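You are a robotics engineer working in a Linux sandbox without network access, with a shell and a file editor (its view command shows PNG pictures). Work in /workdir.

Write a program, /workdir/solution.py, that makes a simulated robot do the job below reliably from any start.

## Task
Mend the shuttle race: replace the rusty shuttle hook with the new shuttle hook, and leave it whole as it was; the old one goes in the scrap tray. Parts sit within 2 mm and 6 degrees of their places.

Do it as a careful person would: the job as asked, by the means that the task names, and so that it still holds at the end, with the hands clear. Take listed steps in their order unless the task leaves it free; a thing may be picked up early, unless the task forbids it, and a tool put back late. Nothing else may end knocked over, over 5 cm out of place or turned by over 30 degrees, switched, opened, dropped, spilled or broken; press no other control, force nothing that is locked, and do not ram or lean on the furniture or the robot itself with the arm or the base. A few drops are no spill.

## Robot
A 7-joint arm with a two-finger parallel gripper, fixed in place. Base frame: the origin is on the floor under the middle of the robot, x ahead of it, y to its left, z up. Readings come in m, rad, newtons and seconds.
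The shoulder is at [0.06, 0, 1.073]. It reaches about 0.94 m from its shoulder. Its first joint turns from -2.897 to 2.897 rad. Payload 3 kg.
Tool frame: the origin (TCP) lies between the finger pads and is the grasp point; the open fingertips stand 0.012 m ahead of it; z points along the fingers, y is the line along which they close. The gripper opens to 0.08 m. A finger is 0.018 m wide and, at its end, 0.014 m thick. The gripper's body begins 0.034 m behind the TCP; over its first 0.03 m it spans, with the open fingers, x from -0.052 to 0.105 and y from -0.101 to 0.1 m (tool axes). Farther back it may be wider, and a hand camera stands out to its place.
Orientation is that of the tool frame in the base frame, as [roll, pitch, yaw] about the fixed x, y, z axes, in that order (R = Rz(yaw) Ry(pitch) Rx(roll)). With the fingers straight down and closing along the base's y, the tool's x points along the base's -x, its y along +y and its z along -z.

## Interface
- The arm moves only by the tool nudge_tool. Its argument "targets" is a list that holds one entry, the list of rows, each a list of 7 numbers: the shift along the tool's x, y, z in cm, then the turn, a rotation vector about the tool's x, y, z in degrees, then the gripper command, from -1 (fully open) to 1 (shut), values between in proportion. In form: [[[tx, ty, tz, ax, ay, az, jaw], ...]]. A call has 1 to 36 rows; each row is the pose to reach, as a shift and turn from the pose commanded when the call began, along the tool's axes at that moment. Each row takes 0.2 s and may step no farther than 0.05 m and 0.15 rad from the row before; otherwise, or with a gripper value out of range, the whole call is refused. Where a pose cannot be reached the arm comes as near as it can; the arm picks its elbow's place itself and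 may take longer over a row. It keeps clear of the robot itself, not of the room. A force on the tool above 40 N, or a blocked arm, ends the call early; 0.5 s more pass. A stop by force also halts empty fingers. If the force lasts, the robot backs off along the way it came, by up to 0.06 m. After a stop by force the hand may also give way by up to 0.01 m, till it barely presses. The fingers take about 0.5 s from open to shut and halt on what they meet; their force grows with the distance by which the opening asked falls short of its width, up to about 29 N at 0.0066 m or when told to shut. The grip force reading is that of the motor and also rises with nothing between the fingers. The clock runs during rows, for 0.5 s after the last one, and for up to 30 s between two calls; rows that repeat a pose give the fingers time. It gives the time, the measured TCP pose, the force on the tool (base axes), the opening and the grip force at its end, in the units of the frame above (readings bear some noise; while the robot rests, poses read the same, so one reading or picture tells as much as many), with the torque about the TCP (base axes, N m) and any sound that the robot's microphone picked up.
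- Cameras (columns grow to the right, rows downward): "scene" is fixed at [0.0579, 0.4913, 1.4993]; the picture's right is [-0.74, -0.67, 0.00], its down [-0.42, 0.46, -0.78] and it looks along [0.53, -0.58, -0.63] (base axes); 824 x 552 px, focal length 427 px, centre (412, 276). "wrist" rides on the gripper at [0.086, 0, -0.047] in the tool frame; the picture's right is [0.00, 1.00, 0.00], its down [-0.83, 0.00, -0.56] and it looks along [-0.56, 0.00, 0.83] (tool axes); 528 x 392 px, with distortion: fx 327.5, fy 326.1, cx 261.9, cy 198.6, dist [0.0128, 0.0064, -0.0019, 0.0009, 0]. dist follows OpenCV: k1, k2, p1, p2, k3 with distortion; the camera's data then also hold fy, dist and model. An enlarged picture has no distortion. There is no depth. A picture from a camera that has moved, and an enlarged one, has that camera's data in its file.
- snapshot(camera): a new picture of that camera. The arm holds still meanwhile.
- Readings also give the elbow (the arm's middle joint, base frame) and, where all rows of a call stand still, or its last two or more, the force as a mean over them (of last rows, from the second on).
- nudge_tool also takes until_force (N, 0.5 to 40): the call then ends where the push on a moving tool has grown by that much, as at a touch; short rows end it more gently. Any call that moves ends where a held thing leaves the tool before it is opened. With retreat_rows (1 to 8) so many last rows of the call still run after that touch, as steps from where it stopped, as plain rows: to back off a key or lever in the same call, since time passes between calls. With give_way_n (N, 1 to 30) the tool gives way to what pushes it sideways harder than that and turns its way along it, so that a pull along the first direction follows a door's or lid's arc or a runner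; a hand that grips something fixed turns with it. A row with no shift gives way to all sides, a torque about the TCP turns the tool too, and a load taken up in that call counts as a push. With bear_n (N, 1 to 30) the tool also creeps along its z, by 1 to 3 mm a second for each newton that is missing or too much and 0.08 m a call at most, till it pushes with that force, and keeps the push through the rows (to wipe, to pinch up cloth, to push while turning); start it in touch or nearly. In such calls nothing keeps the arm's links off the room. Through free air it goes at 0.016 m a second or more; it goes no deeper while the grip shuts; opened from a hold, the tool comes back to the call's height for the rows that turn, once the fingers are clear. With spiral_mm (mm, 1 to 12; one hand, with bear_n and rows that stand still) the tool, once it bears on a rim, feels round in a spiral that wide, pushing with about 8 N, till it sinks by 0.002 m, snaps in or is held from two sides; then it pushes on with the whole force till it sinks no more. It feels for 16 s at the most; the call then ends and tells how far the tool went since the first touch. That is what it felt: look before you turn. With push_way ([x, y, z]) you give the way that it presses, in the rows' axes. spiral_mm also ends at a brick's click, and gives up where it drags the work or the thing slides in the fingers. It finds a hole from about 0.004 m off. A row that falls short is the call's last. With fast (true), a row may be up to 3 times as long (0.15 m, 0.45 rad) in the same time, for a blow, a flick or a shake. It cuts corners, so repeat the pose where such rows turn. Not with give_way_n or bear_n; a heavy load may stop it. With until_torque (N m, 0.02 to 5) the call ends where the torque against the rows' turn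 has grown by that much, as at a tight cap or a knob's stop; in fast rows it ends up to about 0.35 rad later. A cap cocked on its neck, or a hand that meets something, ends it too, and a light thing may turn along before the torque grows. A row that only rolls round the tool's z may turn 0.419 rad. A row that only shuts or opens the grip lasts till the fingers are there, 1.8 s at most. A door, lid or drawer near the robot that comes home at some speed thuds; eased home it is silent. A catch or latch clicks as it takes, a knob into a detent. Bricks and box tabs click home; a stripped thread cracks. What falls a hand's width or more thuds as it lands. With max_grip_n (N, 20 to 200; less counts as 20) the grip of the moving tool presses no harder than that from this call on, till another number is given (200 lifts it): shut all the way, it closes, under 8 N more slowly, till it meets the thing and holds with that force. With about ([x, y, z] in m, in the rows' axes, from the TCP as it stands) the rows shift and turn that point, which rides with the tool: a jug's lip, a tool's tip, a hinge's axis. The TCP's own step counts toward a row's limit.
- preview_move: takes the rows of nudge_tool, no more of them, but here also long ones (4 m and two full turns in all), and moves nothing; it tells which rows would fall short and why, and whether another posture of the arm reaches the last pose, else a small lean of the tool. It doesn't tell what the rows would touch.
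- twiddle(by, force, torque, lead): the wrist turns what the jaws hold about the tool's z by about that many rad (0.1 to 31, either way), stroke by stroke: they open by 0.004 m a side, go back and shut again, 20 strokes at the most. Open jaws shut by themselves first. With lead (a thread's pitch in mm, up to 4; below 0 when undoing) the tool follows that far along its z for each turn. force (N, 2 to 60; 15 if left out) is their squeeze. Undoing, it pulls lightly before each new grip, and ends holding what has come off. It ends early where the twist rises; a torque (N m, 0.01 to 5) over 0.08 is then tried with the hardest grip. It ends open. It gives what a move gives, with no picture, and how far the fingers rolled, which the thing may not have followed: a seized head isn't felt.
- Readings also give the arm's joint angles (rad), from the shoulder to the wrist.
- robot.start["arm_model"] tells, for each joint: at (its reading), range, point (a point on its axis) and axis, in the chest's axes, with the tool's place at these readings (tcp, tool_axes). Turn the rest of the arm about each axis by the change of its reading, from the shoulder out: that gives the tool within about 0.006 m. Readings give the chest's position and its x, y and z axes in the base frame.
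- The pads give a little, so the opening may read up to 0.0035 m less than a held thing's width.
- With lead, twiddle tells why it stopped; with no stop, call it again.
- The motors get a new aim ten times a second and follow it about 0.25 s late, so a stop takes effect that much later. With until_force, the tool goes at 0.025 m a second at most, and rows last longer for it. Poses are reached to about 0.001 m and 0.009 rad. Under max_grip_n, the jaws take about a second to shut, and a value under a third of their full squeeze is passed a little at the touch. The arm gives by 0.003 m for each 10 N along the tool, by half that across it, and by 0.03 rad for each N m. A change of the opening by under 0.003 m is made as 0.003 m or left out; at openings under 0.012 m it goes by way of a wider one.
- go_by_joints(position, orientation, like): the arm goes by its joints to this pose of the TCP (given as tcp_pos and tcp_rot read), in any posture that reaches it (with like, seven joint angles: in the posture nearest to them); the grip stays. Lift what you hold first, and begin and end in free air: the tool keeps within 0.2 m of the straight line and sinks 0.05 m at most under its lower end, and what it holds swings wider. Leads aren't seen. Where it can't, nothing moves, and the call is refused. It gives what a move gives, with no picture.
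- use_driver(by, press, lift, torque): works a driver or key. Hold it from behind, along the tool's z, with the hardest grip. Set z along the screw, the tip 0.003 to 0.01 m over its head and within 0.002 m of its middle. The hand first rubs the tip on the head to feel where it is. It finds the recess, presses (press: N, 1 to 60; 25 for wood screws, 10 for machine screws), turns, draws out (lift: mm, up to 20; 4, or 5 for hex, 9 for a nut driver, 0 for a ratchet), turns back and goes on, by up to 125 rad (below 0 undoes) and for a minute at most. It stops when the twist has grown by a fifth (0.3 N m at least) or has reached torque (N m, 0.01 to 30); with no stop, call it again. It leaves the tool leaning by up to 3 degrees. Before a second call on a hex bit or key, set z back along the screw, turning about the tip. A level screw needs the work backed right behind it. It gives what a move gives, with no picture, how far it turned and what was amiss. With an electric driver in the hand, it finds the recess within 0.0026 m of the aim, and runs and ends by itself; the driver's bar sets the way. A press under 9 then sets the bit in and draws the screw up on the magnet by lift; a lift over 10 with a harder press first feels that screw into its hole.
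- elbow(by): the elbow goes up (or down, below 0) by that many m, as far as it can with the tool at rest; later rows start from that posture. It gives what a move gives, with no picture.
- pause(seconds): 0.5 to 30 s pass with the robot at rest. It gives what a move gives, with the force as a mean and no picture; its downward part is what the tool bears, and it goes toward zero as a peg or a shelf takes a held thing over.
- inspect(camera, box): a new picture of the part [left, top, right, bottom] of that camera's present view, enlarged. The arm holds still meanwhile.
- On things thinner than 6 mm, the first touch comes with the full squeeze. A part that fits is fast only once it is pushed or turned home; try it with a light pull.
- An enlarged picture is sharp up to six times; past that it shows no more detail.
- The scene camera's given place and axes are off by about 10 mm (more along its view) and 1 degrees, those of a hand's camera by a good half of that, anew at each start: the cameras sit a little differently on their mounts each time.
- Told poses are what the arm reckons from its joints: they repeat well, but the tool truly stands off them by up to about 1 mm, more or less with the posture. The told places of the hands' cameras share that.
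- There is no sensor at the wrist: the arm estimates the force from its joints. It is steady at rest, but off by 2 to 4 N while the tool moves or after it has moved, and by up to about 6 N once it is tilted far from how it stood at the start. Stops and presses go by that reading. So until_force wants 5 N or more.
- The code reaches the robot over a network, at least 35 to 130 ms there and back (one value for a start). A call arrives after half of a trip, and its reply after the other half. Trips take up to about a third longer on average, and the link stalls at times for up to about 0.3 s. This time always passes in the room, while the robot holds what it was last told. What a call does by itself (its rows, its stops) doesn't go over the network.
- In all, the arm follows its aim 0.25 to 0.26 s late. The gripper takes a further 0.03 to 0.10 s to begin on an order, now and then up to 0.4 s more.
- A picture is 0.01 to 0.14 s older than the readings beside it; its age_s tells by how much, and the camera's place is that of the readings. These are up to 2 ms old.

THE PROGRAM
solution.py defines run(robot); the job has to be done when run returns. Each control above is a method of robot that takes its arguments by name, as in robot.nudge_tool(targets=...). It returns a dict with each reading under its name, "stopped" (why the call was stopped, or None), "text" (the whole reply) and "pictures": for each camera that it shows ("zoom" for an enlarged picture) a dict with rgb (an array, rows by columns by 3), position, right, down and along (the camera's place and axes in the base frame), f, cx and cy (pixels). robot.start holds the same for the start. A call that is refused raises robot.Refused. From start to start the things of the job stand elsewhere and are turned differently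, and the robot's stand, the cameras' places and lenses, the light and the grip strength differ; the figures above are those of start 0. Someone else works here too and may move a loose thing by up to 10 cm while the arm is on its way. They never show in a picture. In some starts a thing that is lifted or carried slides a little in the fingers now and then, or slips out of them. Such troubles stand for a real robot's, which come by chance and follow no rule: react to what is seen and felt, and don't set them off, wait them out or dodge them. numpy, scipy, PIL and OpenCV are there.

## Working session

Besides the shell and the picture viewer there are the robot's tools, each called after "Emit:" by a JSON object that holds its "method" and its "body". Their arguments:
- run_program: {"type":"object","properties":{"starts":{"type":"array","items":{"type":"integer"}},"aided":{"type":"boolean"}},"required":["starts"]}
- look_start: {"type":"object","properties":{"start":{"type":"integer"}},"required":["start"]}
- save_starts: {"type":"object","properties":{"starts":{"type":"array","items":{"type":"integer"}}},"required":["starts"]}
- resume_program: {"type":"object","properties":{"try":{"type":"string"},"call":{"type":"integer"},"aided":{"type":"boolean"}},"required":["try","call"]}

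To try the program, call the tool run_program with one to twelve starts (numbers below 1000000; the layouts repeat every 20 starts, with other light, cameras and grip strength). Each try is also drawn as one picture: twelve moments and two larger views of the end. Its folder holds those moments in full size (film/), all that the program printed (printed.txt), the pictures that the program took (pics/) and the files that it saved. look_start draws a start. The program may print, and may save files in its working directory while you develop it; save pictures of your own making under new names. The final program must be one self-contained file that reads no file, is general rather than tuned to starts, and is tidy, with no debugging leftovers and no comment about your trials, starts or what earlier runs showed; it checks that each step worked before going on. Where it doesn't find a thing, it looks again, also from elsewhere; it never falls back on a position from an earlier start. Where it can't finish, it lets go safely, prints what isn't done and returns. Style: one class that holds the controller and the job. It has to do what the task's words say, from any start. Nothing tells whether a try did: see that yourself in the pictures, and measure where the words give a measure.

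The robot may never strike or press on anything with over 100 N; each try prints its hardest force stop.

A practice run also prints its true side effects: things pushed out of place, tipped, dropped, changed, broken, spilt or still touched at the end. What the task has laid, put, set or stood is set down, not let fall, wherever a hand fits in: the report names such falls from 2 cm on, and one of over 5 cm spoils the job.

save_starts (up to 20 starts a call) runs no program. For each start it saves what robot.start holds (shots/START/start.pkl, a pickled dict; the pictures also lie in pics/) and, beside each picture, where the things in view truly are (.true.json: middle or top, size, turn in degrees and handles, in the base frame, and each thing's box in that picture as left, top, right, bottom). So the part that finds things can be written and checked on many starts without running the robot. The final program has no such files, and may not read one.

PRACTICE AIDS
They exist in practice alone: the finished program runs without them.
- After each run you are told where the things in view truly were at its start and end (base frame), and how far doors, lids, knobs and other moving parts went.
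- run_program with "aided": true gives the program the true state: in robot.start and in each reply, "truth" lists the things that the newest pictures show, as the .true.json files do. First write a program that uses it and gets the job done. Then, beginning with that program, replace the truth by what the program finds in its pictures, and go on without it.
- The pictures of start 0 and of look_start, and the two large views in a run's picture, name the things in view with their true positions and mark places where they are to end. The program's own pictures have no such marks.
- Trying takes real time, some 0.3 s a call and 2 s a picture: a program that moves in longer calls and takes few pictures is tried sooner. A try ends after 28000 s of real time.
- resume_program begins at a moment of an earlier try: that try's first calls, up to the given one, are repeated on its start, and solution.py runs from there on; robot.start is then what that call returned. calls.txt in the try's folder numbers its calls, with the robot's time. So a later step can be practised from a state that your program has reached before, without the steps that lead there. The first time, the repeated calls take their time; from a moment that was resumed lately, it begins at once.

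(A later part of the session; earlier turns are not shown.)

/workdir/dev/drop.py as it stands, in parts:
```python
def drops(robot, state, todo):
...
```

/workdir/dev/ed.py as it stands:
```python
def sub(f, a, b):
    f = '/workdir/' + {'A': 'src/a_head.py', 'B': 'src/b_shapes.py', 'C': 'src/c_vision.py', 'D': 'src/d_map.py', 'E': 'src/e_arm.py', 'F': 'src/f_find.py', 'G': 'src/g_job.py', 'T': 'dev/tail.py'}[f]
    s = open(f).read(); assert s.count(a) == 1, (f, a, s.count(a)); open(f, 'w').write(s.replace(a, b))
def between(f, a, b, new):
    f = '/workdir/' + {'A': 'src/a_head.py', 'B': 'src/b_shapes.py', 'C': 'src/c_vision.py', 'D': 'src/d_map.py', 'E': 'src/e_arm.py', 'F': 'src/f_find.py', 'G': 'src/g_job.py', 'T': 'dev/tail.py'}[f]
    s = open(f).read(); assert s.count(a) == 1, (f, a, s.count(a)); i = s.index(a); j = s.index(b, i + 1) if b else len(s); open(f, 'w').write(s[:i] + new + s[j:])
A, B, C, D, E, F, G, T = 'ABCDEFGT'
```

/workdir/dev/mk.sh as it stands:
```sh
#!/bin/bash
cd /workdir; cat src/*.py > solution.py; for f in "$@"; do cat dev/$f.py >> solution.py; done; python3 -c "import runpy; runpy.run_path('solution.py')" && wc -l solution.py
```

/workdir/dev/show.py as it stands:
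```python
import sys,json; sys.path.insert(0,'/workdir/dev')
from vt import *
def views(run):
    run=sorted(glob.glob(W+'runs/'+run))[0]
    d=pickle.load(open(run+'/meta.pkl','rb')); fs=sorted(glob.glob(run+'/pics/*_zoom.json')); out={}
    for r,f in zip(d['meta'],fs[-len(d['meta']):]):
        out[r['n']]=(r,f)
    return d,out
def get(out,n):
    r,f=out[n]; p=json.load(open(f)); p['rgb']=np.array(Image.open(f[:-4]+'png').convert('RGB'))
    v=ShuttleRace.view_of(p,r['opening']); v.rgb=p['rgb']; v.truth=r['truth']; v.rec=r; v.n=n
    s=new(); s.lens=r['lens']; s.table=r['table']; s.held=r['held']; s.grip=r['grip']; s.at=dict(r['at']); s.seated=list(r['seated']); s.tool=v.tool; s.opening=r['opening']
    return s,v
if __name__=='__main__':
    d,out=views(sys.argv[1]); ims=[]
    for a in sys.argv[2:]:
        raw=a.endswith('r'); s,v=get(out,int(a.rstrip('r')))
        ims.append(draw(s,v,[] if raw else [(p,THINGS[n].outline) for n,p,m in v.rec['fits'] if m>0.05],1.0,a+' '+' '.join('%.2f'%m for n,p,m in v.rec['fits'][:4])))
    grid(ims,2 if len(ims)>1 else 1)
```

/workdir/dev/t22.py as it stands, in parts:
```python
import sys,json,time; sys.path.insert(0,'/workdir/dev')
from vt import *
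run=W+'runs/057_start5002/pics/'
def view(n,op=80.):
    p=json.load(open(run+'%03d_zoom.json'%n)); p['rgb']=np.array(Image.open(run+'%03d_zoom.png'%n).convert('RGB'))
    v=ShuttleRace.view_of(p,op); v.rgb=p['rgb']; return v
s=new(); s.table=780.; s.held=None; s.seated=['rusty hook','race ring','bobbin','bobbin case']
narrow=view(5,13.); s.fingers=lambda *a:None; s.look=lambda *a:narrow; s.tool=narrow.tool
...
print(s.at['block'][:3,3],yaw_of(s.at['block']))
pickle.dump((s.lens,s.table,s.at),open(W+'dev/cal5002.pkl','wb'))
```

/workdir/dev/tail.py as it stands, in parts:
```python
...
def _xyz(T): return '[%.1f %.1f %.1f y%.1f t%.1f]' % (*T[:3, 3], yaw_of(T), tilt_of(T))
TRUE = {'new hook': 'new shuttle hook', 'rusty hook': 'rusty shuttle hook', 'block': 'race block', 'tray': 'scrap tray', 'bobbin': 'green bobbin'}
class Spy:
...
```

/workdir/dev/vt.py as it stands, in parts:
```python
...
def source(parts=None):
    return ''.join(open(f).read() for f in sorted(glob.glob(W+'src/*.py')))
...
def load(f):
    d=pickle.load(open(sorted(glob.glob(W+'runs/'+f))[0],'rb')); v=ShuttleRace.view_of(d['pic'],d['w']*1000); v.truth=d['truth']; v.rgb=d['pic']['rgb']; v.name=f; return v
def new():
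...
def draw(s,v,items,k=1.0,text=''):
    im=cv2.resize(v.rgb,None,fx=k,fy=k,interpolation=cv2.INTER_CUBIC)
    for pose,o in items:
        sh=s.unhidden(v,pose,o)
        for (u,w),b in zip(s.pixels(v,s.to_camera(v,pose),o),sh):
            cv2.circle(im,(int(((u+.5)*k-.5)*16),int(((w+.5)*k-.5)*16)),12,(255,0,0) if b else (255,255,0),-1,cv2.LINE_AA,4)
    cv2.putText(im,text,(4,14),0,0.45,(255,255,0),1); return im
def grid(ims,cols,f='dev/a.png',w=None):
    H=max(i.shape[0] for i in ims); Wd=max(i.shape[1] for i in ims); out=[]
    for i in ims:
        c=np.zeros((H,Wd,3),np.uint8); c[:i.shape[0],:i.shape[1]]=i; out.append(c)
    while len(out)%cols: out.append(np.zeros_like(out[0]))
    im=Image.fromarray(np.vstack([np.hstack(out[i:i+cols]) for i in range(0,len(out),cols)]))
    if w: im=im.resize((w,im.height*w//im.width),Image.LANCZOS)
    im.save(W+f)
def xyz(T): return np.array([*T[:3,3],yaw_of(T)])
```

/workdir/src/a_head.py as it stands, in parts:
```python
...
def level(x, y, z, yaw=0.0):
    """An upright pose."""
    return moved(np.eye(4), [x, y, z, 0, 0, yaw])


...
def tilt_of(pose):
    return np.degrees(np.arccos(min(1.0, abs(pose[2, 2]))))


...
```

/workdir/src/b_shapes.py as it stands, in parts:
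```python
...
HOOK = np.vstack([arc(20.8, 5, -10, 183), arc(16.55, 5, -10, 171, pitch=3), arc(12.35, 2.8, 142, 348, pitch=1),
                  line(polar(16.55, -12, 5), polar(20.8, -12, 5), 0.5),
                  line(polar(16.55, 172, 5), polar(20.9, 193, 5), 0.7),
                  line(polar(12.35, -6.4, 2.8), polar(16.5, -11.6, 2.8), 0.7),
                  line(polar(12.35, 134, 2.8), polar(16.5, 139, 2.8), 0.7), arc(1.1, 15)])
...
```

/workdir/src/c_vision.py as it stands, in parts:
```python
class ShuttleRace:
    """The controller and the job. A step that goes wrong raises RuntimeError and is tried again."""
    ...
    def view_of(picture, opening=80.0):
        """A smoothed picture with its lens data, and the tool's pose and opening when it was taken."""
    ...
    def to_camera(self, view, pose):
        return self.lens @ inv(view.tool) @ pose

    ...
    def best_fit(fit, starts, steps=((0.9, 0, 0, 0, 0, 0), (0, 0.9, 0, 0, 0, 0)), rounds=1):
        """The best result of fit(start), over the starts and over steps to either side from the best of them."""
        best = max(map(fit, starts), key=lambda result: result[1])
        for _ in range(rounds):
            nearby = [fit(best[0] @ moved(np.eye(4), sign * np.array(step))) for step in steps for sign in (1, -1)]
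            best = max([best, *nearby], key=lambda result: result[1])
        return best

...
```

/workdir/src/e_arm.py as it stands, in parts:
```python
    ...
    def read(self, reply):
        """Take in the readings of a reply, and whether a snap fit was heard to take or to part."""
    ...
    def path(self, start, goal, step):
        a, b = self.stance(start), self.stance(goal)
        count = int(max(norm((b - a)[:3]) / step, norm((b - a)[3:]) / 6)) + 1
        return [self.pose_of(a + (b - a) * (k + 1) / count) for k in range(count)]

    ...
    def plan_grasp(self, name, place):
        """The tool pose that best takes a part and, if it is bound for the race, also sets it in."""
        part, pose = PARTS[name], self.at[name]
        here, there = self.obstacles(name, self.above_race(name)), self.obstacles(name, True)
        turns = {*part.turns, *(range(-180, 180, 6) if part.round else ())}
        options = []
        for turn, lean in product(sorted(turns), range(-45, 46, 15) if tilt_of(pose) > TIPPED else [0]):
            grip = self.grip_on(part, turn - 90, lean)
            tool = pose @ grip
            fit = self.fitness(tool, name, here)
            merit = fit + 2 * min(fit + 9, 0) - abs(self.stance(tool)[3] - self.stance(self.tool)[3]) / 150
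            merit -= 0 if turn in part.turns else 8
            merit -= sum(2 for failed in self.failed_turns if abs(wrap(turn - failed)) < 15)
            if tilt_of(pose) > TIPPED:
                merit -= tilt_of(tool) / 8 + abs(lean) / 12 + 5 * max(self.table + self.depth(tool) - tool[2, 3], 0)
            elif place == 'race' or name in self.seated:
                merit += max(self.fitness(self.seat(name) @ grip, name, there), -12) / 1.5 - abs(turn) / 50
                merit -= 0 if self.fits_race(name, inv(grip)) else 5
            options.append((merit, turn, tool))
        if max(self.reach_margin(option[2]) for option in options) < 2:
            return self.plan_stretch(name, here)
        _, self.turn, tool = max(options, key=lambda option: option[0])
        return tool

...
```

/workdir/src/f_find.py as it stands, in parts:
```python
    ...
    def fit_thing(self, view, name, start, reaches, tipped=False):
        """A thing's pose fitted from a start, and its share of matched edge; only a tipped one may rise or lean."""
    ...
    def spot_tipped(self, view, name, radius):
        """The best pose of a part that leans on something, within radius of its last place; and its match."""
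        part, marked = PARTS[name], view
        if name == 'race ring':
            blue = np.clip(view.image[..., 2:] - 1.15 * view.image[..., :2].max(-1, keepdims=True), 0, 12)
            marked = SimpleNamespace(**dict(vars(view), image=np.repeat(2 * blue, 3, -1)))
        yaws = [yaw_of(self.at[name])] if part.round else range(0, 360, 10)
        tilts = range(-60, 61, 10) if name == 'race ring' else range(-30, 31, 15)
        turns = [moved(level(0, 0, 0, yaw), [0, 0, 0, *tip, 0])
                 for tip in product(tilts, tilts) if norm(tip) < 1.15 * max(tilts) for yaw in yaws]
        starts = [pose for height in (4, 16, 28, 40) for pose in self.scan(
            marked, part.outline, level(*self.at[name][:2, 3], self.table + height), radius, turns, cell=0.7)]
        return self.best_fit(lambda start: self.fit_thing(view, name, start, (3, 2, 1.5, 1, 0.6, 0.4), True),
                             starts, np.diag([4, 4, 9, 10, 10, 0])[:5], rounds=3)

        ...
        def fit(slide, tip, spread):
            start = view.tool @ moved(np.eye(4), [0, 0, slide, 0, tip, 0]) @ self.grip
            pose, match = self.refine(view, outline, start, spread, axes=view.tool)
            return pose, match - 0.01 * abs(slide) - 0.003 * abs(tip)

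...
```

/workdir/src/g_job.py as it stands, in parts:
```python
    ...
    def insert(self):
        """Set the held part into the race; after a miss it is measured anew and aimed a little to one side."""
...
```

```bash
cd /workdir; cat > dev/t23.py <<'EOF'
import sys,json,time; sys.path.insert(0,'/workdir/dev')
import vt
from vt import *
run=W+'runs/057_start5002/pics/'
def view(n,op=80.):
    p=json.load(open(run+'%03d_zoom.json'%n)); p['rgb']=np.array(Image.open(run+'%03d_zoom.png'%n).convert('RGB'))
    v=ShuttleRace.view_of(p,op); v.rgb=p['rgb']; return v
ims=[]
for lim in (30,45,60):
    g={}; exec(source().replace('range(-30, 31, 15)','range(-%d, %d, 15)'%(lim,lim+1)),g)
    s=g['ShuttleRace'].__new__(g['ShuttleRace']); s.held=None; s.seated=[]
    s.lens,s.table,s.at=pickle.load(open(W+'dev/cal5002.pkl','rb'))
    for n,r in ((117,70),(121,70),(124,20),(188,20)):
        s.at['rusty hook']=level(52,645,790) if r==20 else level(45,660,839)
        v=view(n); t=time.process_time(); p,m=s.spot_tipped(v,'rusty hook',r)
        print(lim,n,xyz(p),'tilt %.0f m %.2f  %.1fs'%(tilt_of(p),m,time.process_time()-t))
        ims.append(cv2.resize(draw(s,v,[(p,HOOK)],1.0,'%d %d %.2f'%(lim,n,m)),(400,297)))
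grid(ims,4)
EOF
python3 dev/t23.py
```

```text
30 117 [ 54.53 637.04 794.59  90.89] tilt 40 m 0.49  10.7s
30 121 [ 55.08 638.2  796.22 113.68] tilt 14 m 0.69  12.0s
30 124 [ 53.97 641.07 794.71 113.45] tilt 53 m 0.76  5.1s
30 188 [ 54.3  639.9  794.63 113.55] tilt 45 m 0.72  5.9s
45 117 [ 54.53 637.04 794.59  90.89] tilt 40 m 0.49  19.4s
45 121 [ 55.08 638.2  796.22 113.68] tilt 14 m 0.69  20.7s
45 124 [ 53.97 641.07 794.71 113.45] tilt 53 m 0.76  8.6s
45 188 [ 54.27 639.8  794.71 113.71] tilt 46 m 0.73  10.4s
60 117 [ 54.53 637.04 794.59  90.89] tilt 40 m 0.49  34.7s
60 121 [ 82.65 587.36 820.33 -32.38] tilt 74 m 0.83  38.4s
60 124 [ 53.97 641.07 794.7  113.43] tilt 53 m 0.76  15.6s
60 188 [ 54.53 640.38 794.59 111.77] tilt 53 m 0.75  19.3s
```

View /workdir/dev/a.png

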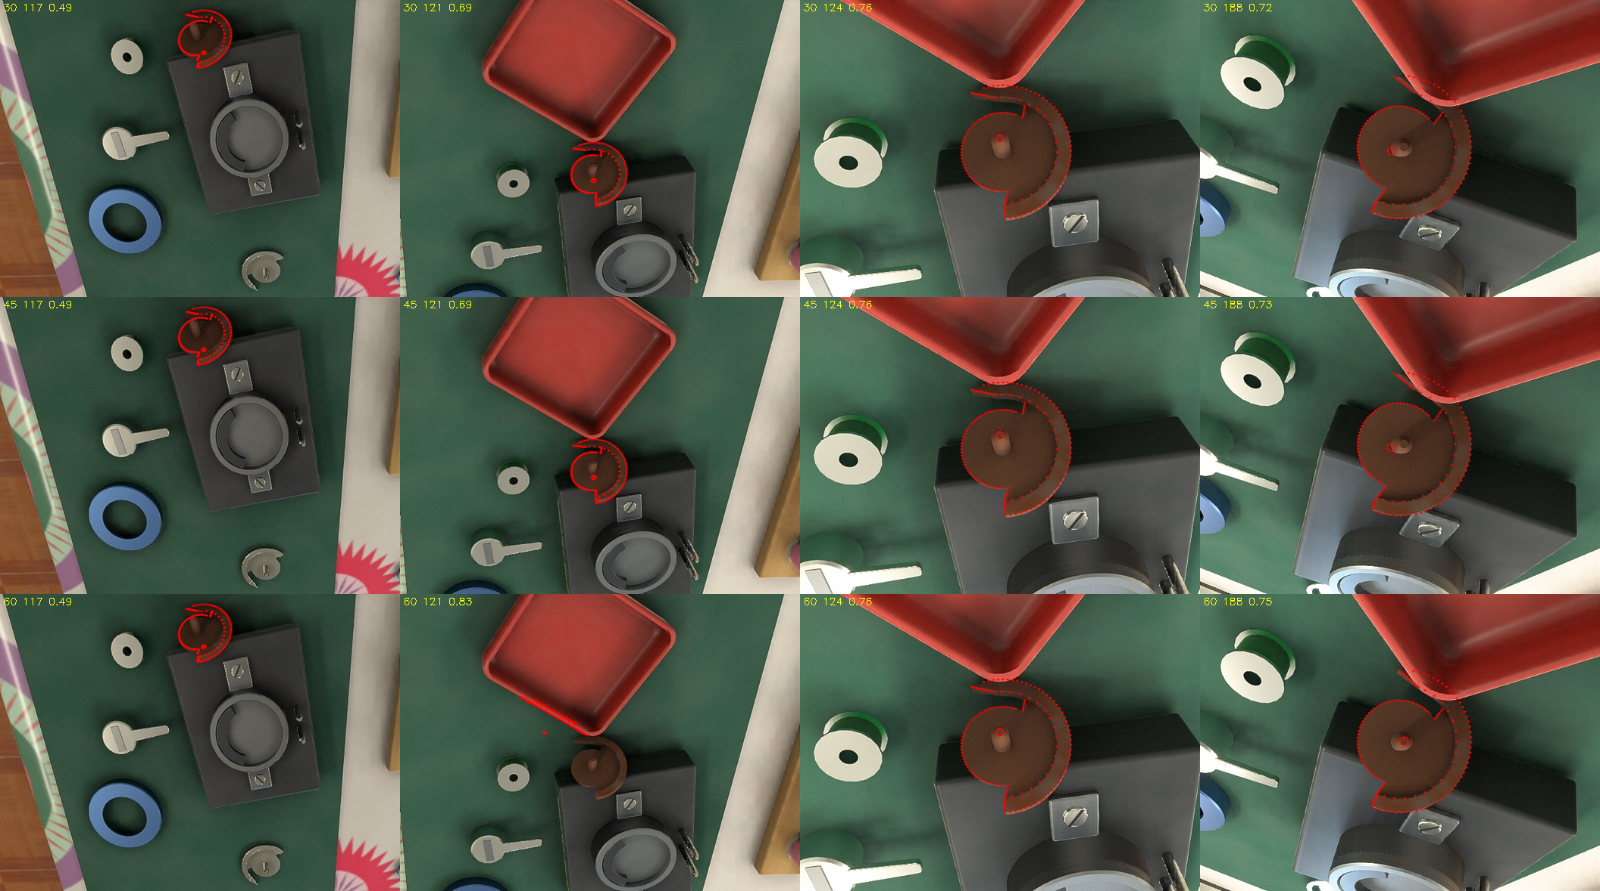

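```bash
cd /workdir; cat > dev/t24.py <<'EOF'
import sys,json,time; sys.path.insert(0,'/workdir/dev')
from vt import *
run=W+'runs/057_start5002/pics/'
def view(n,op=80.):
    p=json.load(open(run+'%03d_zoom.json'%n)); p['rgb']=np.array(Image.open(run+'%03d_zoom.png'%n).convert('RGB'))
    v=ShuttleRace.view_of(p,op); v.rgb=p['rgb']; return v
lim=int(sys.argv[1])
g={}; exec(source().replace('range(-30, 31, 15)','range(-%d, %d, 15)'%(lim,lim+1)),g)
s=g['ShuttleRace'].__new__(g['ShuttleRace']); s.held=None; s.seated=[]
s.lens,s.table,s.at=pickle.load(open(W+'dev/cal5002.pkl','rb'))
for n,r in ((124,20),(188,20),(190,20),(133,70),(137,70),(145,70)):
    rng=np.random.default_rng(1); out=[]
    for k in range(5 if r==20 else 2):
        s.at['rusty hook']=level(*np.array([55,638])+rng.uniform(-4,4,2),790)
        p,m=s.spot_tipped(view(n),'rusty hook',r); out.append('%.2f/t%.0f/d%.0f'%(m,tilt_of(p),norm(p[:3,3]-[54.2,640.7,794.6])))
    print(lim,n,*out,flush=True)
EOF
(python3 dev/t24.py 30 > /tmp/a30 &  python3 dev/t24.py 45 > /tmp/a45; wait); cat /tmp/a30 /tmp/a45
```

```text
30 124 0.66/t26/d1 0.66/t26/d1 0.66/t26/d1 0.66/t25/d0 0.66/t25/d1
30 188 0.73/t44/d1 0.72/t44/d1 0.72/t45/d1 0.73/t44/d1 0.73/t45/d1
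30 190 0.73/t53/d0 0.74/t52/d0 0.73/t53/d0 0.74/t52/d0 0.74/t52/d0
30 133 0.58/t17/d3 0.58/t17/d3
30 137 0.55/t26/d7 0.55/t26/d7
30 145 0.54/t34/d6 0.54/t34/d6
45 124 0.76/t53/d0 0.66/t26/d0 0.65/t26/d0 0.76/t53/d0 0.66/t25/d1
45 188 0.73/t45/d1 0.73/t46/d1 0.72/t45/d1 0.73/t44/d1 0.48/t59/d27
45 190 0.73/t53/d0 0.73/t53/d0 0.73/t53/d0 0.74/t52/d0 0.73/t52/d0
45 133 0.58/t17/d3 0.58/t17/d3
45 137 0.73/t54/d2 0.73/t54/d2
45 145 0.70/t53/d2 0.70/t53/d2
```

```bash
cd /workdir; grep -H ' tipped ' runs/*/log.txt | grep -v 'race ring' | grep TRUE | awk '{print}' | cut -c1-190 | grep -v ' t0\]$' | head -40; echo; grep -H ' tipped ' runs/*/log.txt | grep -v 'race ring' | wc -l; ls runs/*/meta.pkl | wc -l
```

```text
runs/043_start68/log.txt: 40 199.0  tipped 40 bobbin case 20 [639.9 352.2 779.5 y97.2 t1.8] m 0.47 TRUE [615.7 353.9 776.0 y-94.0 t179]
runs/043_start68/log.txt: 47 222.5  tipped 47 bobbin case 20 [640.2 352.4 779.3 y90.3 t1.7] m 0.52 TRUE [615.7 353.9 776.0 y-94.0 t179]
runs/043_start68/log.txt: 54 246.1  tipped 54 bobbin case 20 [639.8 352.6 779.7 y82.4 t1.9] m 0.49 TRUE [615.7 353.9 776.0 y-94.0 t179]
runs/043_start68/log.txt: 61 269.5  tipped 61 bobbin case 20 [639.1 353.8 779.6 y77.3 t3.0] m 0.45 TRUE [615.7 353.9 776.0 y-94.0 t179]
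runs/043_start68/log.txt: 68 294.4  tipped 68 bobbin case 20 [646.7 346.1 781.9 y81.2 t20.5] m 0.41 TRUE [615.7 353.9 776.0 y-94.0 t179]
runs/043_start68/log.txt: 75 321.5  tipped 75 bobbin case 20 [640.3 352.0 779.6 y88.0 t1.3] m 0.45 TRUE [615.7 353.9 776.0 y-94.0 t179]
runs/043_start68/log.txt: 83 350.8  tipped 83 bobbin case 20 [640.4 352.3 779.5 y78.0 t1.3] m 0.45 TRUE [615.7 353.9 776.0 y-94.0 t179]
runs/043_start68/log.txt: 92 381.2  tipped 92 bobbin case 20 [640.5 351.7 779.7 y89.9 t1.2] m 0.44 TRUE [615.7 353.9 776.0 y-94.0 t179]
runs/043_start68/log.txt:100 406.9  tipped 100 bobbin case 20 [639.6 352.5 779.0 y96.9 t1.5] m 0.48 TRUE [615.7 353.9 776.0 y-94.0 t179]
runs/043_start68/log.txt:107 428.2  tipped 107 bobbin case 20 [639.8 352.5 779.2 y90.7 t3.5] m 0.50 TRUE [615.7 353.9 776.0 y-94.0 t179]
runs/043_start68/log.txt:361 866.2  tipped 361 new hook 70 [554.2 403.8 799.2 y125.3 t15.8] m 0.71 TRUE [555.3 404.6 775.0 y129.0 t60]
runs/043_start68/log.txt:363 881.7  tipped 363 new hook 20 [556.8 405.9 795.2 y128.3 t13.4] m 0.72 TRUE [555.3 404.6 775.0 y129.0 t60]
runs/043_start68/log.txt:376 906.7  tipped 376 new hook 20 [501.8 276.8 782.5 y-82.5 t31.2] m 0.00 TRUE [556.2 403.8 776.0 y131.0 t59]
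runs/043_start68/log.txt:384 923.0  tipped 384 new hook 70 [460.6 264.8 783.3 y40.2 t0.3] m 0.00 TRUE [556.2 403.8 776.0 y131.0 t59]
runs/043_start68/log.txt:387 936.8  tipped 387 new hook 70 [558.7 255.0 818.1 y75.9 t40.6] m 0.40 TRUE [556.2 403.8 776.0 y131.0 t59]
runs/043_start68/log.txt:390 950.4  tipped 390 new hook 70 [461.9 263.7 784.1 y38.9 t0.4] m 0.00 TRUE [556.2 403.8 776.0 y131.0 t59]
runs/043_start68/log.txt:393 963.2  tipped 393 new hook 70 [462.1 264.5 780.8 y40.2 t2.3] m 0.00 TRUE [556.2 403.8 776.0 y131.0 t59]
runs/043_start68/log.txt:395 979.3  tipped 395 new hook 20 [679.4 385.5 784.7 y-70.6 t34.2] m 0.37 TRUE [556.2 403.8 776.0 y131.0 t59]
runs/043_start68/log.txt:402 996.8  tipped 402 new hook 20 [556.4 405.4 794.9 y124.7 t20.1] m 0.69 TRUE [556.2 403.8 776.0 y131.0 t59]
runs/043_start68/log.txt:405 1005.0  tipped 405 new hook 20 [555.9 405.8 795.0 y141.0 t15.9] m 0.63 TRUE [556.2 403.8 776.0 y131.0 t59]
runs/043_start68/log.txt:418 1031.9  tipped 418 new hook 70 [552.1 401.9 800.2 y137.3 t16.3] m 0.66 TRUE [554.0 402.9 775.0 y134.0 t55]
runs/043_start68/log.txt:420 1045.8  tipped 420 new hook 20 [553.8 405.1 794.7 y150.7 t32.9] m 0.56 TRUE [554.0 402.9 775.0 y134.0 t55]
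runs/043_start68/log.txt:427 1065.5  tipped 427 new hook 20 [602.7 453.9 822.0 y31.8 t2.3] m 0.45 TRUE [554.0 402.9 775.0 y134.0 t55]
runs/043_start68/log.txt:434 1085.3  tipped 434 new hook 20 [554.4 405.1 794.6 y141.9 t22.0] m 0.65 TRUE [554.0 402.9 775.0 y134.0 t55]
runs/043_start68/log.txt:437 1094.4  tipped 437 new hook 20 [554.6 404.4 794.7 y129.0 t10.8] m 0.65 TRUE [554.0 402.9 775.0 y134.0 t55]
runs/043_start68/log.txt:451 1124.5  tipped 451 new hook 20 [555.1 401.4 791.1 y136.9 t39.5] m 0.84 TRUE [553.9 398.1 776.0 y137.0 t40]
runs/043_start68/log.txt:453 1132.2  tipped 453 new hook 20 [554.6 399.6 791.9 y133.9 t36.3] m 0.88 TRUE [553.9 398.1 776.0 y137.0 t40]
runs/043_start68/log.txt:490 1194.3  tipped 490 new hook 20 [551.3 405.9 792.6 y34.6 t25.5] m 0.69 TRUE [548.6 402.7 777.0 y38.0 t46]
runs/043_start68/log.txt:493 1202.6  tipped 493 new hook 20 [551.1 405.9 793.8 y38.3 t45.5] m 0.91 TRUE [548.6 402.7 777.0 y38.0 t46]
runs/043_start68/log.txt:572 1336.2  tipped 572 new hook 20 [585.8 454.8 826.6 y39.4 t4.8] m 0.40 TRUE [526.8 417.2 766.0 y-177.0 t153]
runs/043_start68/log.txt:580 1351.3  tipped 580 new hook 70 [524.1 409.4 792.2 y55.9 t31.8] m 0.61 TRUE [526.8 417.2 766.0 y-177.0 t153]
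runs/043_start68/log.txt:583 1365.1  tipped 583 new hook 70 [658.4 384.4 806.2 y-33.3 t39.4] m 0.49 TRUE [526.8 417.2 766.0 y-177.0 t153]
runs/043_start68/log.txt:585 1380.1  tipped 585 new hook 20 [501.4 277.8 782.6 y-147.3 t30.6] m 0.00 TRUE [526.8 417.2 766.0 y-177.0 t153]
runs/043_start68/log.txt:593 1396.5  tipped 593 new hook 70 [460.5 264.7 784.0 y40.3 t0.3] m 0.00 TRUE [526.8 417.2 766.0 y-177.0 t153]
runs/043_start68/log.txt:595 1411.5  tipped 595 new hook 20 [598.9 448.1 806.7 y152.2 t31.9] m 0.39 TRUE [526.8 417.2 766.0 y-177.0 t153]
runs/043_start68/log.txt:603 1427.5  tipped 603 new hook 70 [525.8 410.6 788.5 y50.5 t30.6] m 0.68 TRUE [526.8 417.2 766.0 y-177.0 t153]
runs/043_start68/log.txt:607 1445.1  tipped 607 new hook 20 [526.0 411.4 787.3 y54.1 t30.7] m 0.55 TRUE [526.8 417.2 766.0 y-177.0 t153]
runs/043_start68/log.txt:611 1456.2  tipped 611 new hook 20 [526.2 410.7 788.9 y51.9 t31.0] m 0.57 TRUE [526.8 417.2 766.0 y-177.0 t153]
runs/043_start68/log.txt:628 1483.7  tipped 628 new hook 70 [524.9 409.7 792.2 y48.5 t31.1] m 0.62 TRUE [526.8 417.2 766.0 y-177.0 t153]
runs/043_start68/log.txt:631 1496.5  tipped 631 new hook 70 [527.7 412.6 784.2 y1.4 t30.0] m 0.70 TRUE [526.8 417.2 766.0 y-177.0 t153]

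92
101
```

```bash
cd /workdir; cat > /tmp/p.py <<'EOF'
import sys; sys.path.insert(0,'/workdir/dev')
from ed import *
between(F, "        return self.best_fit(lambda start: self.fit_thing(view, name, start, (3, 2, 1.5, 1, 0.6, 0.4), True),", "    def screens", '''
        def best(starts):
            return self.best_fit(lambda start: self.fit_thing(view, name, start, (3, 2, 1.5, 1, 0.6, 0.4), True),
                                 starts, np.diag([4, 4, 9, 10, 10, 0])[:5], rounds=3)

        first = best(starts)
        return max(first, best([self.look_alike(view, first[0], np.median(part.outline[:, 2]))]),
                   key=lambda fit: fit[1])

    def look_alike(self, view, pose, height):
        """The pose, tipped the other way from the line of sight, in which a flat face at a height looks the same."""
        face = pose @ level(0, 0, height)
        sight = inv(self.to_camera(view, face))[:3, 3]
        flip = np.eye(4)
        flip[:3, :3] = (np.eye(3) - 2 * np.outer(sight, sight) / (sight @ sight)) * [1, 1, -1]
        return face @ flip @ level(0, 0, -height)

''')
EOF
python3 /tmp/p.py; cat > dev/t25.py <<'EOF'
import sys,json,time,re; sys.path.insert(0,'/workdir/dev')
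from show import *
variant=sys.argv[1]
src=source() if variant!='old' else ''.join(open(f).read() for f in sorted(glob.glob(W+'dev/src_056/*.py')))
if variant=='45': src=src.replace('range(-30, 31, 15)','range(-45, 46, 15)')
g={}; exec(src,g); K=g['ShuttleRace']
d,out=views('043_start68')
for n,r in ((361,70),(363,20),(402,20),(405,20),(418,70),(420,20),(434,20),(437,20),(451,20),(453,20),(490,20),(493,20)):
    s,v=get(out,n); s.__class__=K; t=v.truth['new shuttle hook']
    p,m=s.spot_tipped(v,'new hook',r); print(variant,n,'m %.2f tilt %.0f true %s'%(m,tilt_of(p),t['tilt']),xyz(p),flush=True)
run=W+'runs/057_start5002/pics/'
def view(n,op=80.):
    p=json.load(open(run+'%03d_zoom.json'%n)); p['rgb']=np.array(Image.open(run+'%03d_zoom.png'%n).convert('RGB'))
    v=ShuttleRace.view_of(p,op); v.rgb=p['rgb']; return v
s=K.__new__(K); s.held=None; s.seated=[]
s.lens,s.table,s.at=pickle.load(open(W+'dev/cal5002.pkl','rb'))
for n,r in ((124,20),(188,20),(190,20),(117,70),(121,70),(133,70),(137,70),(145,70)):
    s.at['rusty hook']=level(56,637,790)
    p,m=s.spot_tipped(view(n),'rusty hook',r); print(variant,n,'%.2f/t%.0f/d%.0f'%(m,tilt_of(p),norm(p[:3,3]-[54.2,640.7,794.6])),flush=True)
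EOF
(python3 dev/t25.py 30 > /tmp/a30 &  python3 dev/t25.py 45 > /tmp/a45; wait); paste /tmp/a30 /tmp/a45
```

```text
30 361 m 0.72 tilt 44 true 60 [615.39 514.86 823.99 -86.09]	45 361 m 0.84 tilt 39 true 60 [645.64 534.51 795.11 -36.7 ]
30 363 m 0.29 tilt 79 true 60 [571.62 396.27 799.27 138.65]	45 363 m 0.44 tilt 54 true 60 [546.67 415.69 806.22  25.85]
30 402 m 0.43 tilt 42 true 59 [563.5  394.88 797.28 142.53]	45 402 m 0.60 tilt 64 true 59 [563.94 402.94 775.53 163.97]
30 405 m 0.28 tilt 9 true 59 [564.15 396.58 819.75 161.45]	45 405 m 0.35 tilt 82 true 59 [567.27 403.7  798.89 109.82]
30 418 m 0.44 tilt 13 true 55 [ 604.08  467.54  787.98 -112.35]	45 418 m 0.44 tilt 13 true 55 [ 604.08  467.54  787.98 -112.35]
30 420 m 0.67 tilt 43 true 55 [539.66 391.44 810.47 144.79]	45 420 m 0.71 tilt 44 true 55 [548.56 390.68 804.66 -93.59]
30 434 m 0.83 tilt 56 true 55 [557.71 407.65 796.92 127.64]	45 434 m 0.83 tilt 56 true 55 [557.71 407.65 796.92 127.64]
30 437 m 0.91 tilt 59 true 55 [556.39 405.5  799.73 128.68]	45 437 m 0.91 tilt 60 true 55 [556.45 405.57 799.61 128.51]
30 451 m 0.92 tilt 56 true 40 [556.27 405.46 798.24 132.67]	45 451 m 0.92 tilt 56 true 40 [556.27 405.46 798.24 132.67]
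30 453 m 0.81 tilt 60 true 40 [556.28 405.74 801.85 130.73]	45 453 m 0.81 tilt 60 true 40 [556.28 405.74 801.85 130.73]
30 490 m 0.13 tilt 35 true 46 [534.11 387.97 796.05   5.56]	45 490 m 0.17 tilt 47 true 46 [538.89 386.97 808.22  19.35]
30 493 m 0.89 tilt 57 true 46 [556.1  405.29 800.12 130.27]	45 493 m 0.89 tilt 58 true 46 [556.71 405.76 798.89 130.42]
30 124 0.76/t53/d0	45 124 0.76/t53/d0
30 188 0.75/t53/d0	45 188 0.75/t53/d0
30 190 0.74/t53/d0	45 190 0.73/t53/d0
30 117 0.63/t53/d1	45 117 0.63/t53/d1
30 121 0.76/t53/d3	45 121 0.76/t53/d3
30 133 0.75/t53/d2	45 133 0.75/t53/d2
30 137 0.73/t54/d3	45 137 0.73/t54/d2
30 145 0.70/t53/d2	45 145 0.70/t53/d2
```

```bash
cd /workdir; python3 - <<'EOF'
import pickle,glob
d=pickle.load(open('runs/043_start68/meta.pkl','rb')); fs=sorted(glob.glob('runs/043_start68/pics/*_zoom.json'))
print(len(d['meta']),len(fs),fs[0],fs[-1]); print([r['n'] for r in d['meta']][:12]); print([f.split('/')[-1][:4] for f in fs][:30])
print(open('runs/043_start68/calls.txt').read().count('inspect'))
EOF
```

```text
349 350 runs/043_start68/pics/1004_zoom.json runs/043_start68/pics/999_zoom.json
[2, 7, 13, 16, 18, 20, 22, 27, 33, 36, 38, 40]
['1004', '1016', '1018', '1020', '1021', '1025', '1034', '1036', '1040', '1045', '1055', '1057', '1059', '1062', '1071', '1073', '1075', '1077', '1088', '1090', '1092', '1093', '1097', '1104', '1106', '1108', '1111', '1113', '1115', '1116']
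376
```

```bash
cd /workdir; sed -i "s|fs=sorted(glob.glob(run+'/pics/\*_zoom.json'))|fs=sorted(glob.glob(run+'/pics/*_zoom.json'),key=lambda f:int(f.split('/')[-1].split('_')[0]))|" dev/show.py; sed -i 's/^for n,r in ((124,20).*/for n,r in ():/' dev/t25.py; (python3 dev/t25.py 30 > /tmp/a30 &  python3 dev/t25.py old > /tmp/a45; wait); paste /tmp/a30 /tmp/a45
```

```text
30 361 m 0.81 tilt 60 true 60 [556.51 405.65 799.06 128.37]	old 361 m 0.71 tilt 16 true 60 [554.2  403.83 799.23 125.34]
30 363 m 0.83 tilt 61 true 60 [557.72 406.74 796.31 128.97]	old 363 m 0.72 tilt 13 true 60 [556.83 405.88 795.21 128.33]
30 402 m 0.85 tilt 59 true 59 [556.94 406.66 795.98 131.23]	old 402 m 0.69 tilt 20 true 59 [556.41 405.43 794.93 124.68]
30 405 m 0.79 tilt 59 true 59 [557.16 406.22 796.11 131.44]	old 405 m 0.63 tilt 16 true 59 [555.87 405.78 795.   141.  ]
30 418 m 0.82 tilt 55 true 55 [555.01 404.85 798.1  134.24]	old 418 m 0.66 tilt 16 true 55 [552.07 401.87 800.18 137.33]
30 420 m 0.76 tilt 54 true 55 [555.71 405.57 795.15 133.38]	old 420 m 0.56 tilt 33 true 55 [553.76 405.08 794.71 150.7 ]
30 434 m 0.79 tilt 55 true 55 [555.43 405.24 795.7  134.59]	old 434 m 0.65 tilt 22 true 55 [554.43 405.07 794.61 141.9 ]
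30 437 m 0.81 tilt 55 true 55 [555.44 405.89 795.7  134.31]	old 437 m 0.65 tilt 11 true 55 [554.6  404.44 794.68 128.97]
30 451 m 0.84 tilt 40 true 40 [555.09 401.41 791.07 136.93]	old 451 m 0.84 tilt 40 true 40 [555.09 401.41 791.07 136.93]
30 453 m 0.88 tilt 40 true 40 [554.75 400.19 791.54 137.31]	old 453 m 0.88 tilt 36 true 40 [554.55 399.63 791.9  133.9 ]
30 490 m 0.85 tilt 45 true 46 [551.12 406.65 793.56  38.21]	old 490 m 0.69 tilt 25 true 46 [551.26 405.94 792.6   34.58]
30 493 m 0.91 tilt 46 true 46 [551.1  405.91 793.85  38.25]	old 493 m 0.91 tilt 46 true 46 [551.1  405.91 793.85  38.25]
```

```bash
cd /workdir; cat dev/drop.py; for r in runs/0[2-5]*; do [ -f $r/printed.txt ] || continue; grep -q "STEPS\b" $r/solution.py 2>/dev/null || continue; s=$(grep -o 'the [a-z ]* slipped' $r/printed.txt | sed 's/the //; s/ slipped//' | tr '\n' ','); e=$(grep -c 'new hook is in' $r/printed.txt); echo "${r#runs/} ok=$e $s"; done > /tmp/all; wc -l < /tmp/all; grep ',' /tmp/all; echo; grep 'ok=0' /tmp/all | awk '{printf "%s ", $1}'
```

```text
def drops(robot, state, todo):
    s = resumed(robot, state)
    for name, on, dx, dy in todo:
        try:
            s.log('DROPTEST', name, on, dx, dy); s.failed_turns = []
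            try:
                s.pick(name, s.approach(name, 'mat'))
                p = s.at[on] @ level(dx, dy, 0)
                s.travel(level(*p[:2, 3], s.table + CARRY_HEIGHT, yaw_of(s.tool @ s.grip)) @ inv(s.grip))
                s.at[name] = s.tool @ s.grip; s.held = None
            except RuntimeError as e:
                s.log('PRINT real', e)
                if s.held: s.at[name] = s.tool @ s.grip; s.held = None
            s.fingers(80); s.robot.pause(seconds=1.0)
            v = s.look(); s.log('DROPPED', name, on, dx, dy, s.true(v, name))
            try: s.recover(name)
            except RuntimeError as e: s.log('PRINT recover failed', e); raise
            s.bring(name, 'mat'); s.log('DROPOK')
        except RuntimeError as e:
            s.log('DROPFAIL', e)
            todo[:] = [t if t[0] != name else ('skip', 0, 0, 0) for t in todo]
            if s.held: break
        except KeyError: pass
        except Exception: s.log(traceback.format_exc()); _print(traceback.format_exc()[-600:]); break
    pickle.dump(dict(meta=s.meta, mat=s.mat, free=s.free, tall=s.tall, lens=s.lens, table=s.table), open('meta.pkl', 'wb'))
138
034_start42 ok=1 race ring,
034_start48 ok=1 race ring,
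039_start81 ok=0 race ring,
045_start202 ok=1 rusty hook,
045_start204 ok=1 rusty hook,
045_start209 ok=1 race ring,
045_start81 ok=1 bobbin case,
046_start209 ok=1 new hook,new hook,
048_start227 ok=1 race ring,
056_start229 ok=1 race ring,
056_start230 ok=1 race ring,
057_start5002 ok=1 rusty hook,race ring,
057_start5007 ok=1 bobbin,
057_start5008 ok=1 race ring,

020_start11 021_start11 022_start11 023_start11 024_start11 025_start11 026_start11 027_start11 028_start11 030_start6 031_start1 034_start45 036_start45 037_start145 037_start18 037_start45 037_start81 038_start145 038_start18 038_start45 038_start81 039_start60 039_start68 039_start81 040_start81 041_start81 042_start68 043_start68 044_start18 047_start218 048_start240 049_start240 050_start220 051_start220 052_start220 053_start220 054_start220 055_start220 
```

```bash
cd /workdir; tail -n 8 runs/047_start218/solution.py; ls runs/056_start231/*.pkl; grep -n "BRING" runs/056_start231/log.txt; cat > dev/e1.py <<'EOF'
def run(robot):
    drops(robot, '056_start231/state102.pkl', [('new hook', 'block', 0, -48), ('new hook', 'block', 62, 10), ('new hook', 'tray', 44, 0), ('new hook', 'block', -20, -46), ('new hook', 'block', 30, 20), ('bobbin', 'block', 0, -44), ('bobbin case', 'block', 10, -50)])
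EOF
dev/mk.sh tail res drop e1
```

```text
            s.log('DROPFAIL', e)
            todo[:] = [t if t[0] != name else ('skip', 0, 0, 0) for t in todo]
            if s.held: break
        except KeyError: pass
        except Exception: s.log(traceback.format_exc()); _print(traceback.format_exc()[-600:]); break
    pickle.dump(dict(meta=s.meta, mat=s.mat, free=s.free, tall=s.tall, lens=s.lens, table=s.table), open('meta.pkl', 'wb'))
def run(robot):
    drops(robot, '046_start218/state81.pkl', [('race ring', 'new hook', 2, 1), ('bobbin', 'block', 66, 0), ('bobbin', 'block', 0, -54), ('bobbin', 'block', -67, 10), ('bobbin', 'block', 40, -25), ('bobbin case', 'block', 0, -90), ('bobbin case', 'block', 90, 0)])
runs/056_start231/meta.pkl
runs/056_start231/state102.pkl
runs/056_start231/state126.pkl
runs/056_start231/state155.pkl
runs/056_start231/state175.pkl
runs/056_start231/state202.pkl
runs/056_start231/state43.pkl
runs/056_start231/state63.pkl
runs/056_start231/state82.pkl
56: 23  30.3 BRING bobbin case mat
85: 43  56.3 BRING bobbin mat
114: 63  80.7 BRING race ring mat
142: 82 104.9 BRING rusty hook tray
172:102 129.8 BRING new hook race
209:126 170.7 BRING race ring race
250:155 207.6 BRING bobbin race
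281:175 231.2 BRING bobbin case race
1386 solution.py
```

Emit:
{"method": "resume_program", "body": {"try": "056_start231", "call": 102, "aided": true}}

```text
start 231: the program ran to its end; ended at 780 s after 209 calls; force stops 0; side effects: none; picture: runs/058_start231/film.png
truly, at the start (base frame, m): race block middle [0.118, 0.701, 0.804], turned 93.0 degrees; new shuttle hook middle [0.253, 0.655, 0.784], turned -87.0 degrees; race ring middle [0.118, 0.701, 0.816], turned 93.0 degrees; bobbin case middle [0.106, 0.7, 0.823], turned 93.0 degrees; rusty shuttle hook middle [0.114, 0.7, 0.82], turned 93.0 degrees; race scrap top [0.151, 0.547, 0.781], turned -31.0 degrees; scrap tray middle [0.151, 0.547, 0.787], turned -31.0 degrees
truly, at the end (base frame, m): race block middle [0.118, 0.701, 0.804], turned 93.0 degrees; new shuttle hook middle [0.174, 0.704, 0.794], turned -90.0 degrees; green bobbin middle [0.215, 0.609, 0.783], turned 58.0 degrees; race ring middle [0.238, 0.52, 0.782], turned 93.0 degrees; bobbin case middle [0.223, 0.797, 0.784], turned 137.0 degrees; rusty shuttle hook middle [0.147, 0.545, 0.788], turned 93.0 degrees; race scrap top [0.151, 0.547, 0.781], turned -31.0 degrees; tailor's chalk middle [-0.019, 0.78, 0.778], turned -70.0 degrees; scrap tray middle [0.151, 0.547, 0.787], turned -31.0 degrees; leaflet middle [0.181, 1.088, 0.908], turned 90.0 degrees; spool rack middle [-0.03, 0.59, 0.798], turned -90.0 degrees
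Setback: the bobbin case is not where it was.
Setback: the bobbin case is not where it was.
Setback: the bobbin case is not where it was.
Setback: the bobbin case is not where it was.
Setback: the bobbin case is not where it was.
Setback: the bobbin case is not where it was.
Setback: the bobbin case is not where it was.
Setback: the bobbin case is not where it was.
Setback: the bobbin case is not where it was.
Setback: the bobbin case is not where it was.
Setback: the bobbin case is not where it was.
```

```bash
cd /workdir; grep -E 'DROP|PRINT|PICK| tipped |SET|hold' runs/058_start231/log.txt | cut -c1-200 | head -70
```

```text
  0   0.0 DROPTEST new hook block 0 -48
  2 131.5 PICK new hook [249.6 653.9 795.8 y12.8 t0.0] turn -170 room 15.0 reach 85.0
  6 136.9  hold 6  new hook grip [-0.15  0.04 18.92] change [ 0.29  0.04 -0.23] [-0.   -0.01  1.34] m 0.79 [249.9 654.1 777.1 y-88.5 t0.0] TRUE [248.8 654.9 777.0 y-88.0 t0]
 13 146.8 DROPPED new hook block 0 -48 TRUE [169.8 703.1 776.0 y-91.0 t59]
 21 159.1  tipped 21 new hook 70 [127.3 724.7 784.7 y-83.0 t20.6] m 0.43 TRUE [169.8 703.1 776.0 y-91.0 t59]
 24 174.2  tipped 24 new hook 70 [118.0 693.6 821.7 y79.2 t34.4] m 0.45 TRUE [169.8 703.1 776.0 y-91.0 t59]
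 27 189.4  tipped 27 new hook 70 [118.0 697.1 821.0 y-49.2 t85.0] m 0.48 TRUE [169.8 703.1 776.0 y-91.0 t59]
 30 204.8  tipped 30 new hook 70 [110.9 721.4 774.8 y-61.1 t30.3] m 0.48 TRUE [169.8 703.1 776.0 y-91.0 t59]
 33 219.7  tipped 33 new hook 70 [128.8 717.1 793.8 y-80.9 t18.3] m 0.47 TRUE [169.8 703.1 776.0 y-91.0 t59]
 36 234.7  tipped 36 new hook 70 [219.9 769.2 771.3 y-171.9 t36.2] m 0.50 TRUE [169.8 703.1 776.0 y-91.0 t59]
 39 250.2  tipped 39 new hook 70 [118.6 736.3 799.3 y-1.9 t63.8] m 0.42 TRUE [169.8 703.1 776.0 y-91.0 t59]
 39 250.2 PRINT recover failed the new hook was not found
 39 250.2 DROPFAIL the new hook was not found
 39 250.2 DROPTEST skip 0 0 0
 39 250.2 DROPTEST skip 0 0 0
 39 250.2 DROPTEST skip 0 0 0
 39 250.2 DROPTEST skip 0 0 0
 39 250.2 DROPTEST bobbin block 0 -44
 41 267.3 PICK bobbin [77.6 568.3 796.0 y-14.7 t0.0] turn -18 room 15.0 reach 126.9
 46 273.4  hold 46  bobbin grip [ 0.21 -0.   19.25] change [ 0.13 -0.   -0.34] [ 0.   -0.04 -0.  ] m 0.95 [77.6 567.9 777.4 y93.3 t0.1] TRUE [77.0 569.0 778.0 y94.0 t0]
 53 283.9 DROPPED bobbin block 0 -44 TRUE [165.0 704.0 797.0 y92.0 t57]
 61 293.9  tipped 61 bobbin 70 [197.1 711.9 829.4 y92.9 t1.4] m 0.71 TRUE [165.0 704.0 797.0 y92.0 t57]
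 63 297.9  tipped 63 bobbin 20 [169.8 706.1 780.3 y92.3 t64.9] m 0.77 TRUE [165.0 704.0 797.0 y92.0 t57]
 65 301.6  tipped 65 bobbin 20 [160.2 703.2 806.6 y110.7 t57.7] m 0.92 TRUE [165.0 704.0 797.0 y92.0 t57]
 66 303.8 PICK bobbin [176.2 704.3 816.7 y-154.8 t57.7] turn -176 room 6.4 reach 17.2
 71 309.4  hold 71  bobbin grip [-0.46 -0.05 19.27] change [-0.04 -0.05 -0.41] [-0.   -0.01 -0.  ] m 0.87 [160.5 703.9 806.9 y110.8 t57.7] TRUE [165.0 705.0 797.0 y90.0 t57]
 76 317.3  hold 76  bobbin grip [-0.55 -0.04 19.25] change [-0.1   0.01 -0.02] [-0.   -0.19 -0.  ] m 0.95 [214.5 606.9 838.4 y93.2 t0.3] TRUE [215.0 607.0 838.0 y58.0 t1]
 76 317.3 SET bobbin [214.0 608.0 776.9 y93.2 t0.0] room 10.0 reach 23.3
 83 325.9 DROPOK
 83 325.9 DROPTEST bobbin case block 10 -50
 85 333.1 PICK bobbin case [214.3 760.8 795.4 y-164.4 t0.0] turn -168 room 7.3 reach 27.8
 90 339.8  hold 90  bobbin case grip [-0.   -0.04 18.61] change [-0.23 -0.04 -0.38] [ 0.    0.03 -0.19] m 0.74 [214.5 761.1 776.8 y93.8 t0.0] TRUE [214.3 761.9 777.0 y94.0 t0]
 98 350.5 DROPPED bobbin case block 10 -50 TRUE [225.0 765.4 776.0 y133.0 t179]
105 365.6  tipped 105 bobbin case 20 [211.2 767.4 777.8 y-29.7 t1.4] m 0.48 TRUE [231.4 806.0 776.0 y137.0 t179]
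105 365.6 PRINT Setback: the bobbin case is not where it was.
113 393.5  tipped 113 bobbin case 20 [215.0 786.8 778.0 y-38.9 t1.8] m 0.53 TRUE [231.4 806.0 776.0 y137.0 t179]
113 393.5 PRINT Setback: the bobbin case is not where it was.
122 425.4  tipped 122 bobbin case 20 [214.6 787.2 778.3 y-38.4 t1.2] m 0.52 TRUE [231.4 806.0 776.0 y137.0 t179]
122 425.4 PRINT Setback: the bobbin case is not where it was.
131 450.4  tipped 131 bobbin case 70 [179.3 845.0 821.1 y-140.9 t38.3] m 0.66 TRUE [231.4 806.0 776.0 y137.0 t179]
134 471.9  tipped 134 bobbin case 70 [214.9 790.4 773.8 y-55.8 t2.1] m 0.60 TRUE [231.4 806.0 776.0 y137.0 t179]
138 504.6  tipped 138 bobbin case 20 [214.7 787.6 778.6 y-43.7 t1.2] m 0.60 TRUE [231.4 806.0 776.0 y137.0 t179]
138 504.6 PRINT Setback: the bobbin case is not where it was.
147 536.0  tipped 147 bobbin case 20 [282.2 716.6 818.0 y79.7 t76.2] m 0.49 TRUE [231.4 806.0 776.0 y137.0 t179]
147 536.0 PRINT Setback: the bobbin case is not where it was.
154 560.1  tipped 154 bobbin case 20 [258.4 713.9 795.0 y169.4 t26.8] m 0.36 TRUE [231.4 806.0 776.0 y137.0 t179]
154 560.1 PRINT Setback: the bobbin case is not where it was.
164 590.8  tipped 164 bobbin case 20 [214.5 787.1 777.7 y-39.3 t2.8] m 0.51 TRUE [231.4 806.0 776.0 y137.0 t179]
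164 590.8 PRINT Setback: the bobbin case is not where it was.
172 629.5  tipped 172 bobbin case 20 [214.6 787.1 778.2 y-43.6 t1.7] m 0.55 TRUE [231.4 806.0 776.0 y137.0 t179]
172 629.5 PRINT Setback: the bobbin case is not where it was.
182 667.5  tipped 182 bobbin case 20 [214.4 787.2 778.1 y-38.5 t1.4] m 0.53 TRUE [231.4 806.0 776.0 y137.0 t179]
182 667.5 PRINT Setback: the bobbin case is not where it was.
191 699.2  tipped 191 bobbin case 20 [214.6 787.3 778.0 y-38.7 t1.4] m 0.52 TRUE [231.4 806.0 776.0 y137.0 t179]
191 699.2 PRINT Setback: the bobbin case is not where it was.
200 740.6  tipped 200 bobbin case 20 [214.4 787.4 778.1 y-40.4 t1.2] m 0.54 TRUE [231.4 806.0 776.0 y137.0 t179]
200 740.6 PRINT Setback: the bobbin case is not where it was.
209 779.7  tipped 209 bobbin case 20 [214.6 787.4 778.5 y-43.0 t1.2] m 0.59 TRUE [231.4 806.0 776.0 y137.0 t179]
209 779.7 DROPOK
```

```bash
cd /workdir; python3 dev/show.py '058*' 13r 21r 24r 27r 30r 33r 36r 39r 105r 113r 131r 122r >/dev/null; python3 - <<'EOF'
import sys; sys.path.insert(0,'/workdir/dev')
from show import *
d,out=views('058*'); ims=[]
for n in (13,21,24,27,30,33,36,39,105,113,131,122):
    s,v=get(out,n); ims.append(cv2.resize(draw(s,v,[],1.0,str(n)),(400,297)))
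grid(ims,4)
EOF
```

```text
(no output)
```

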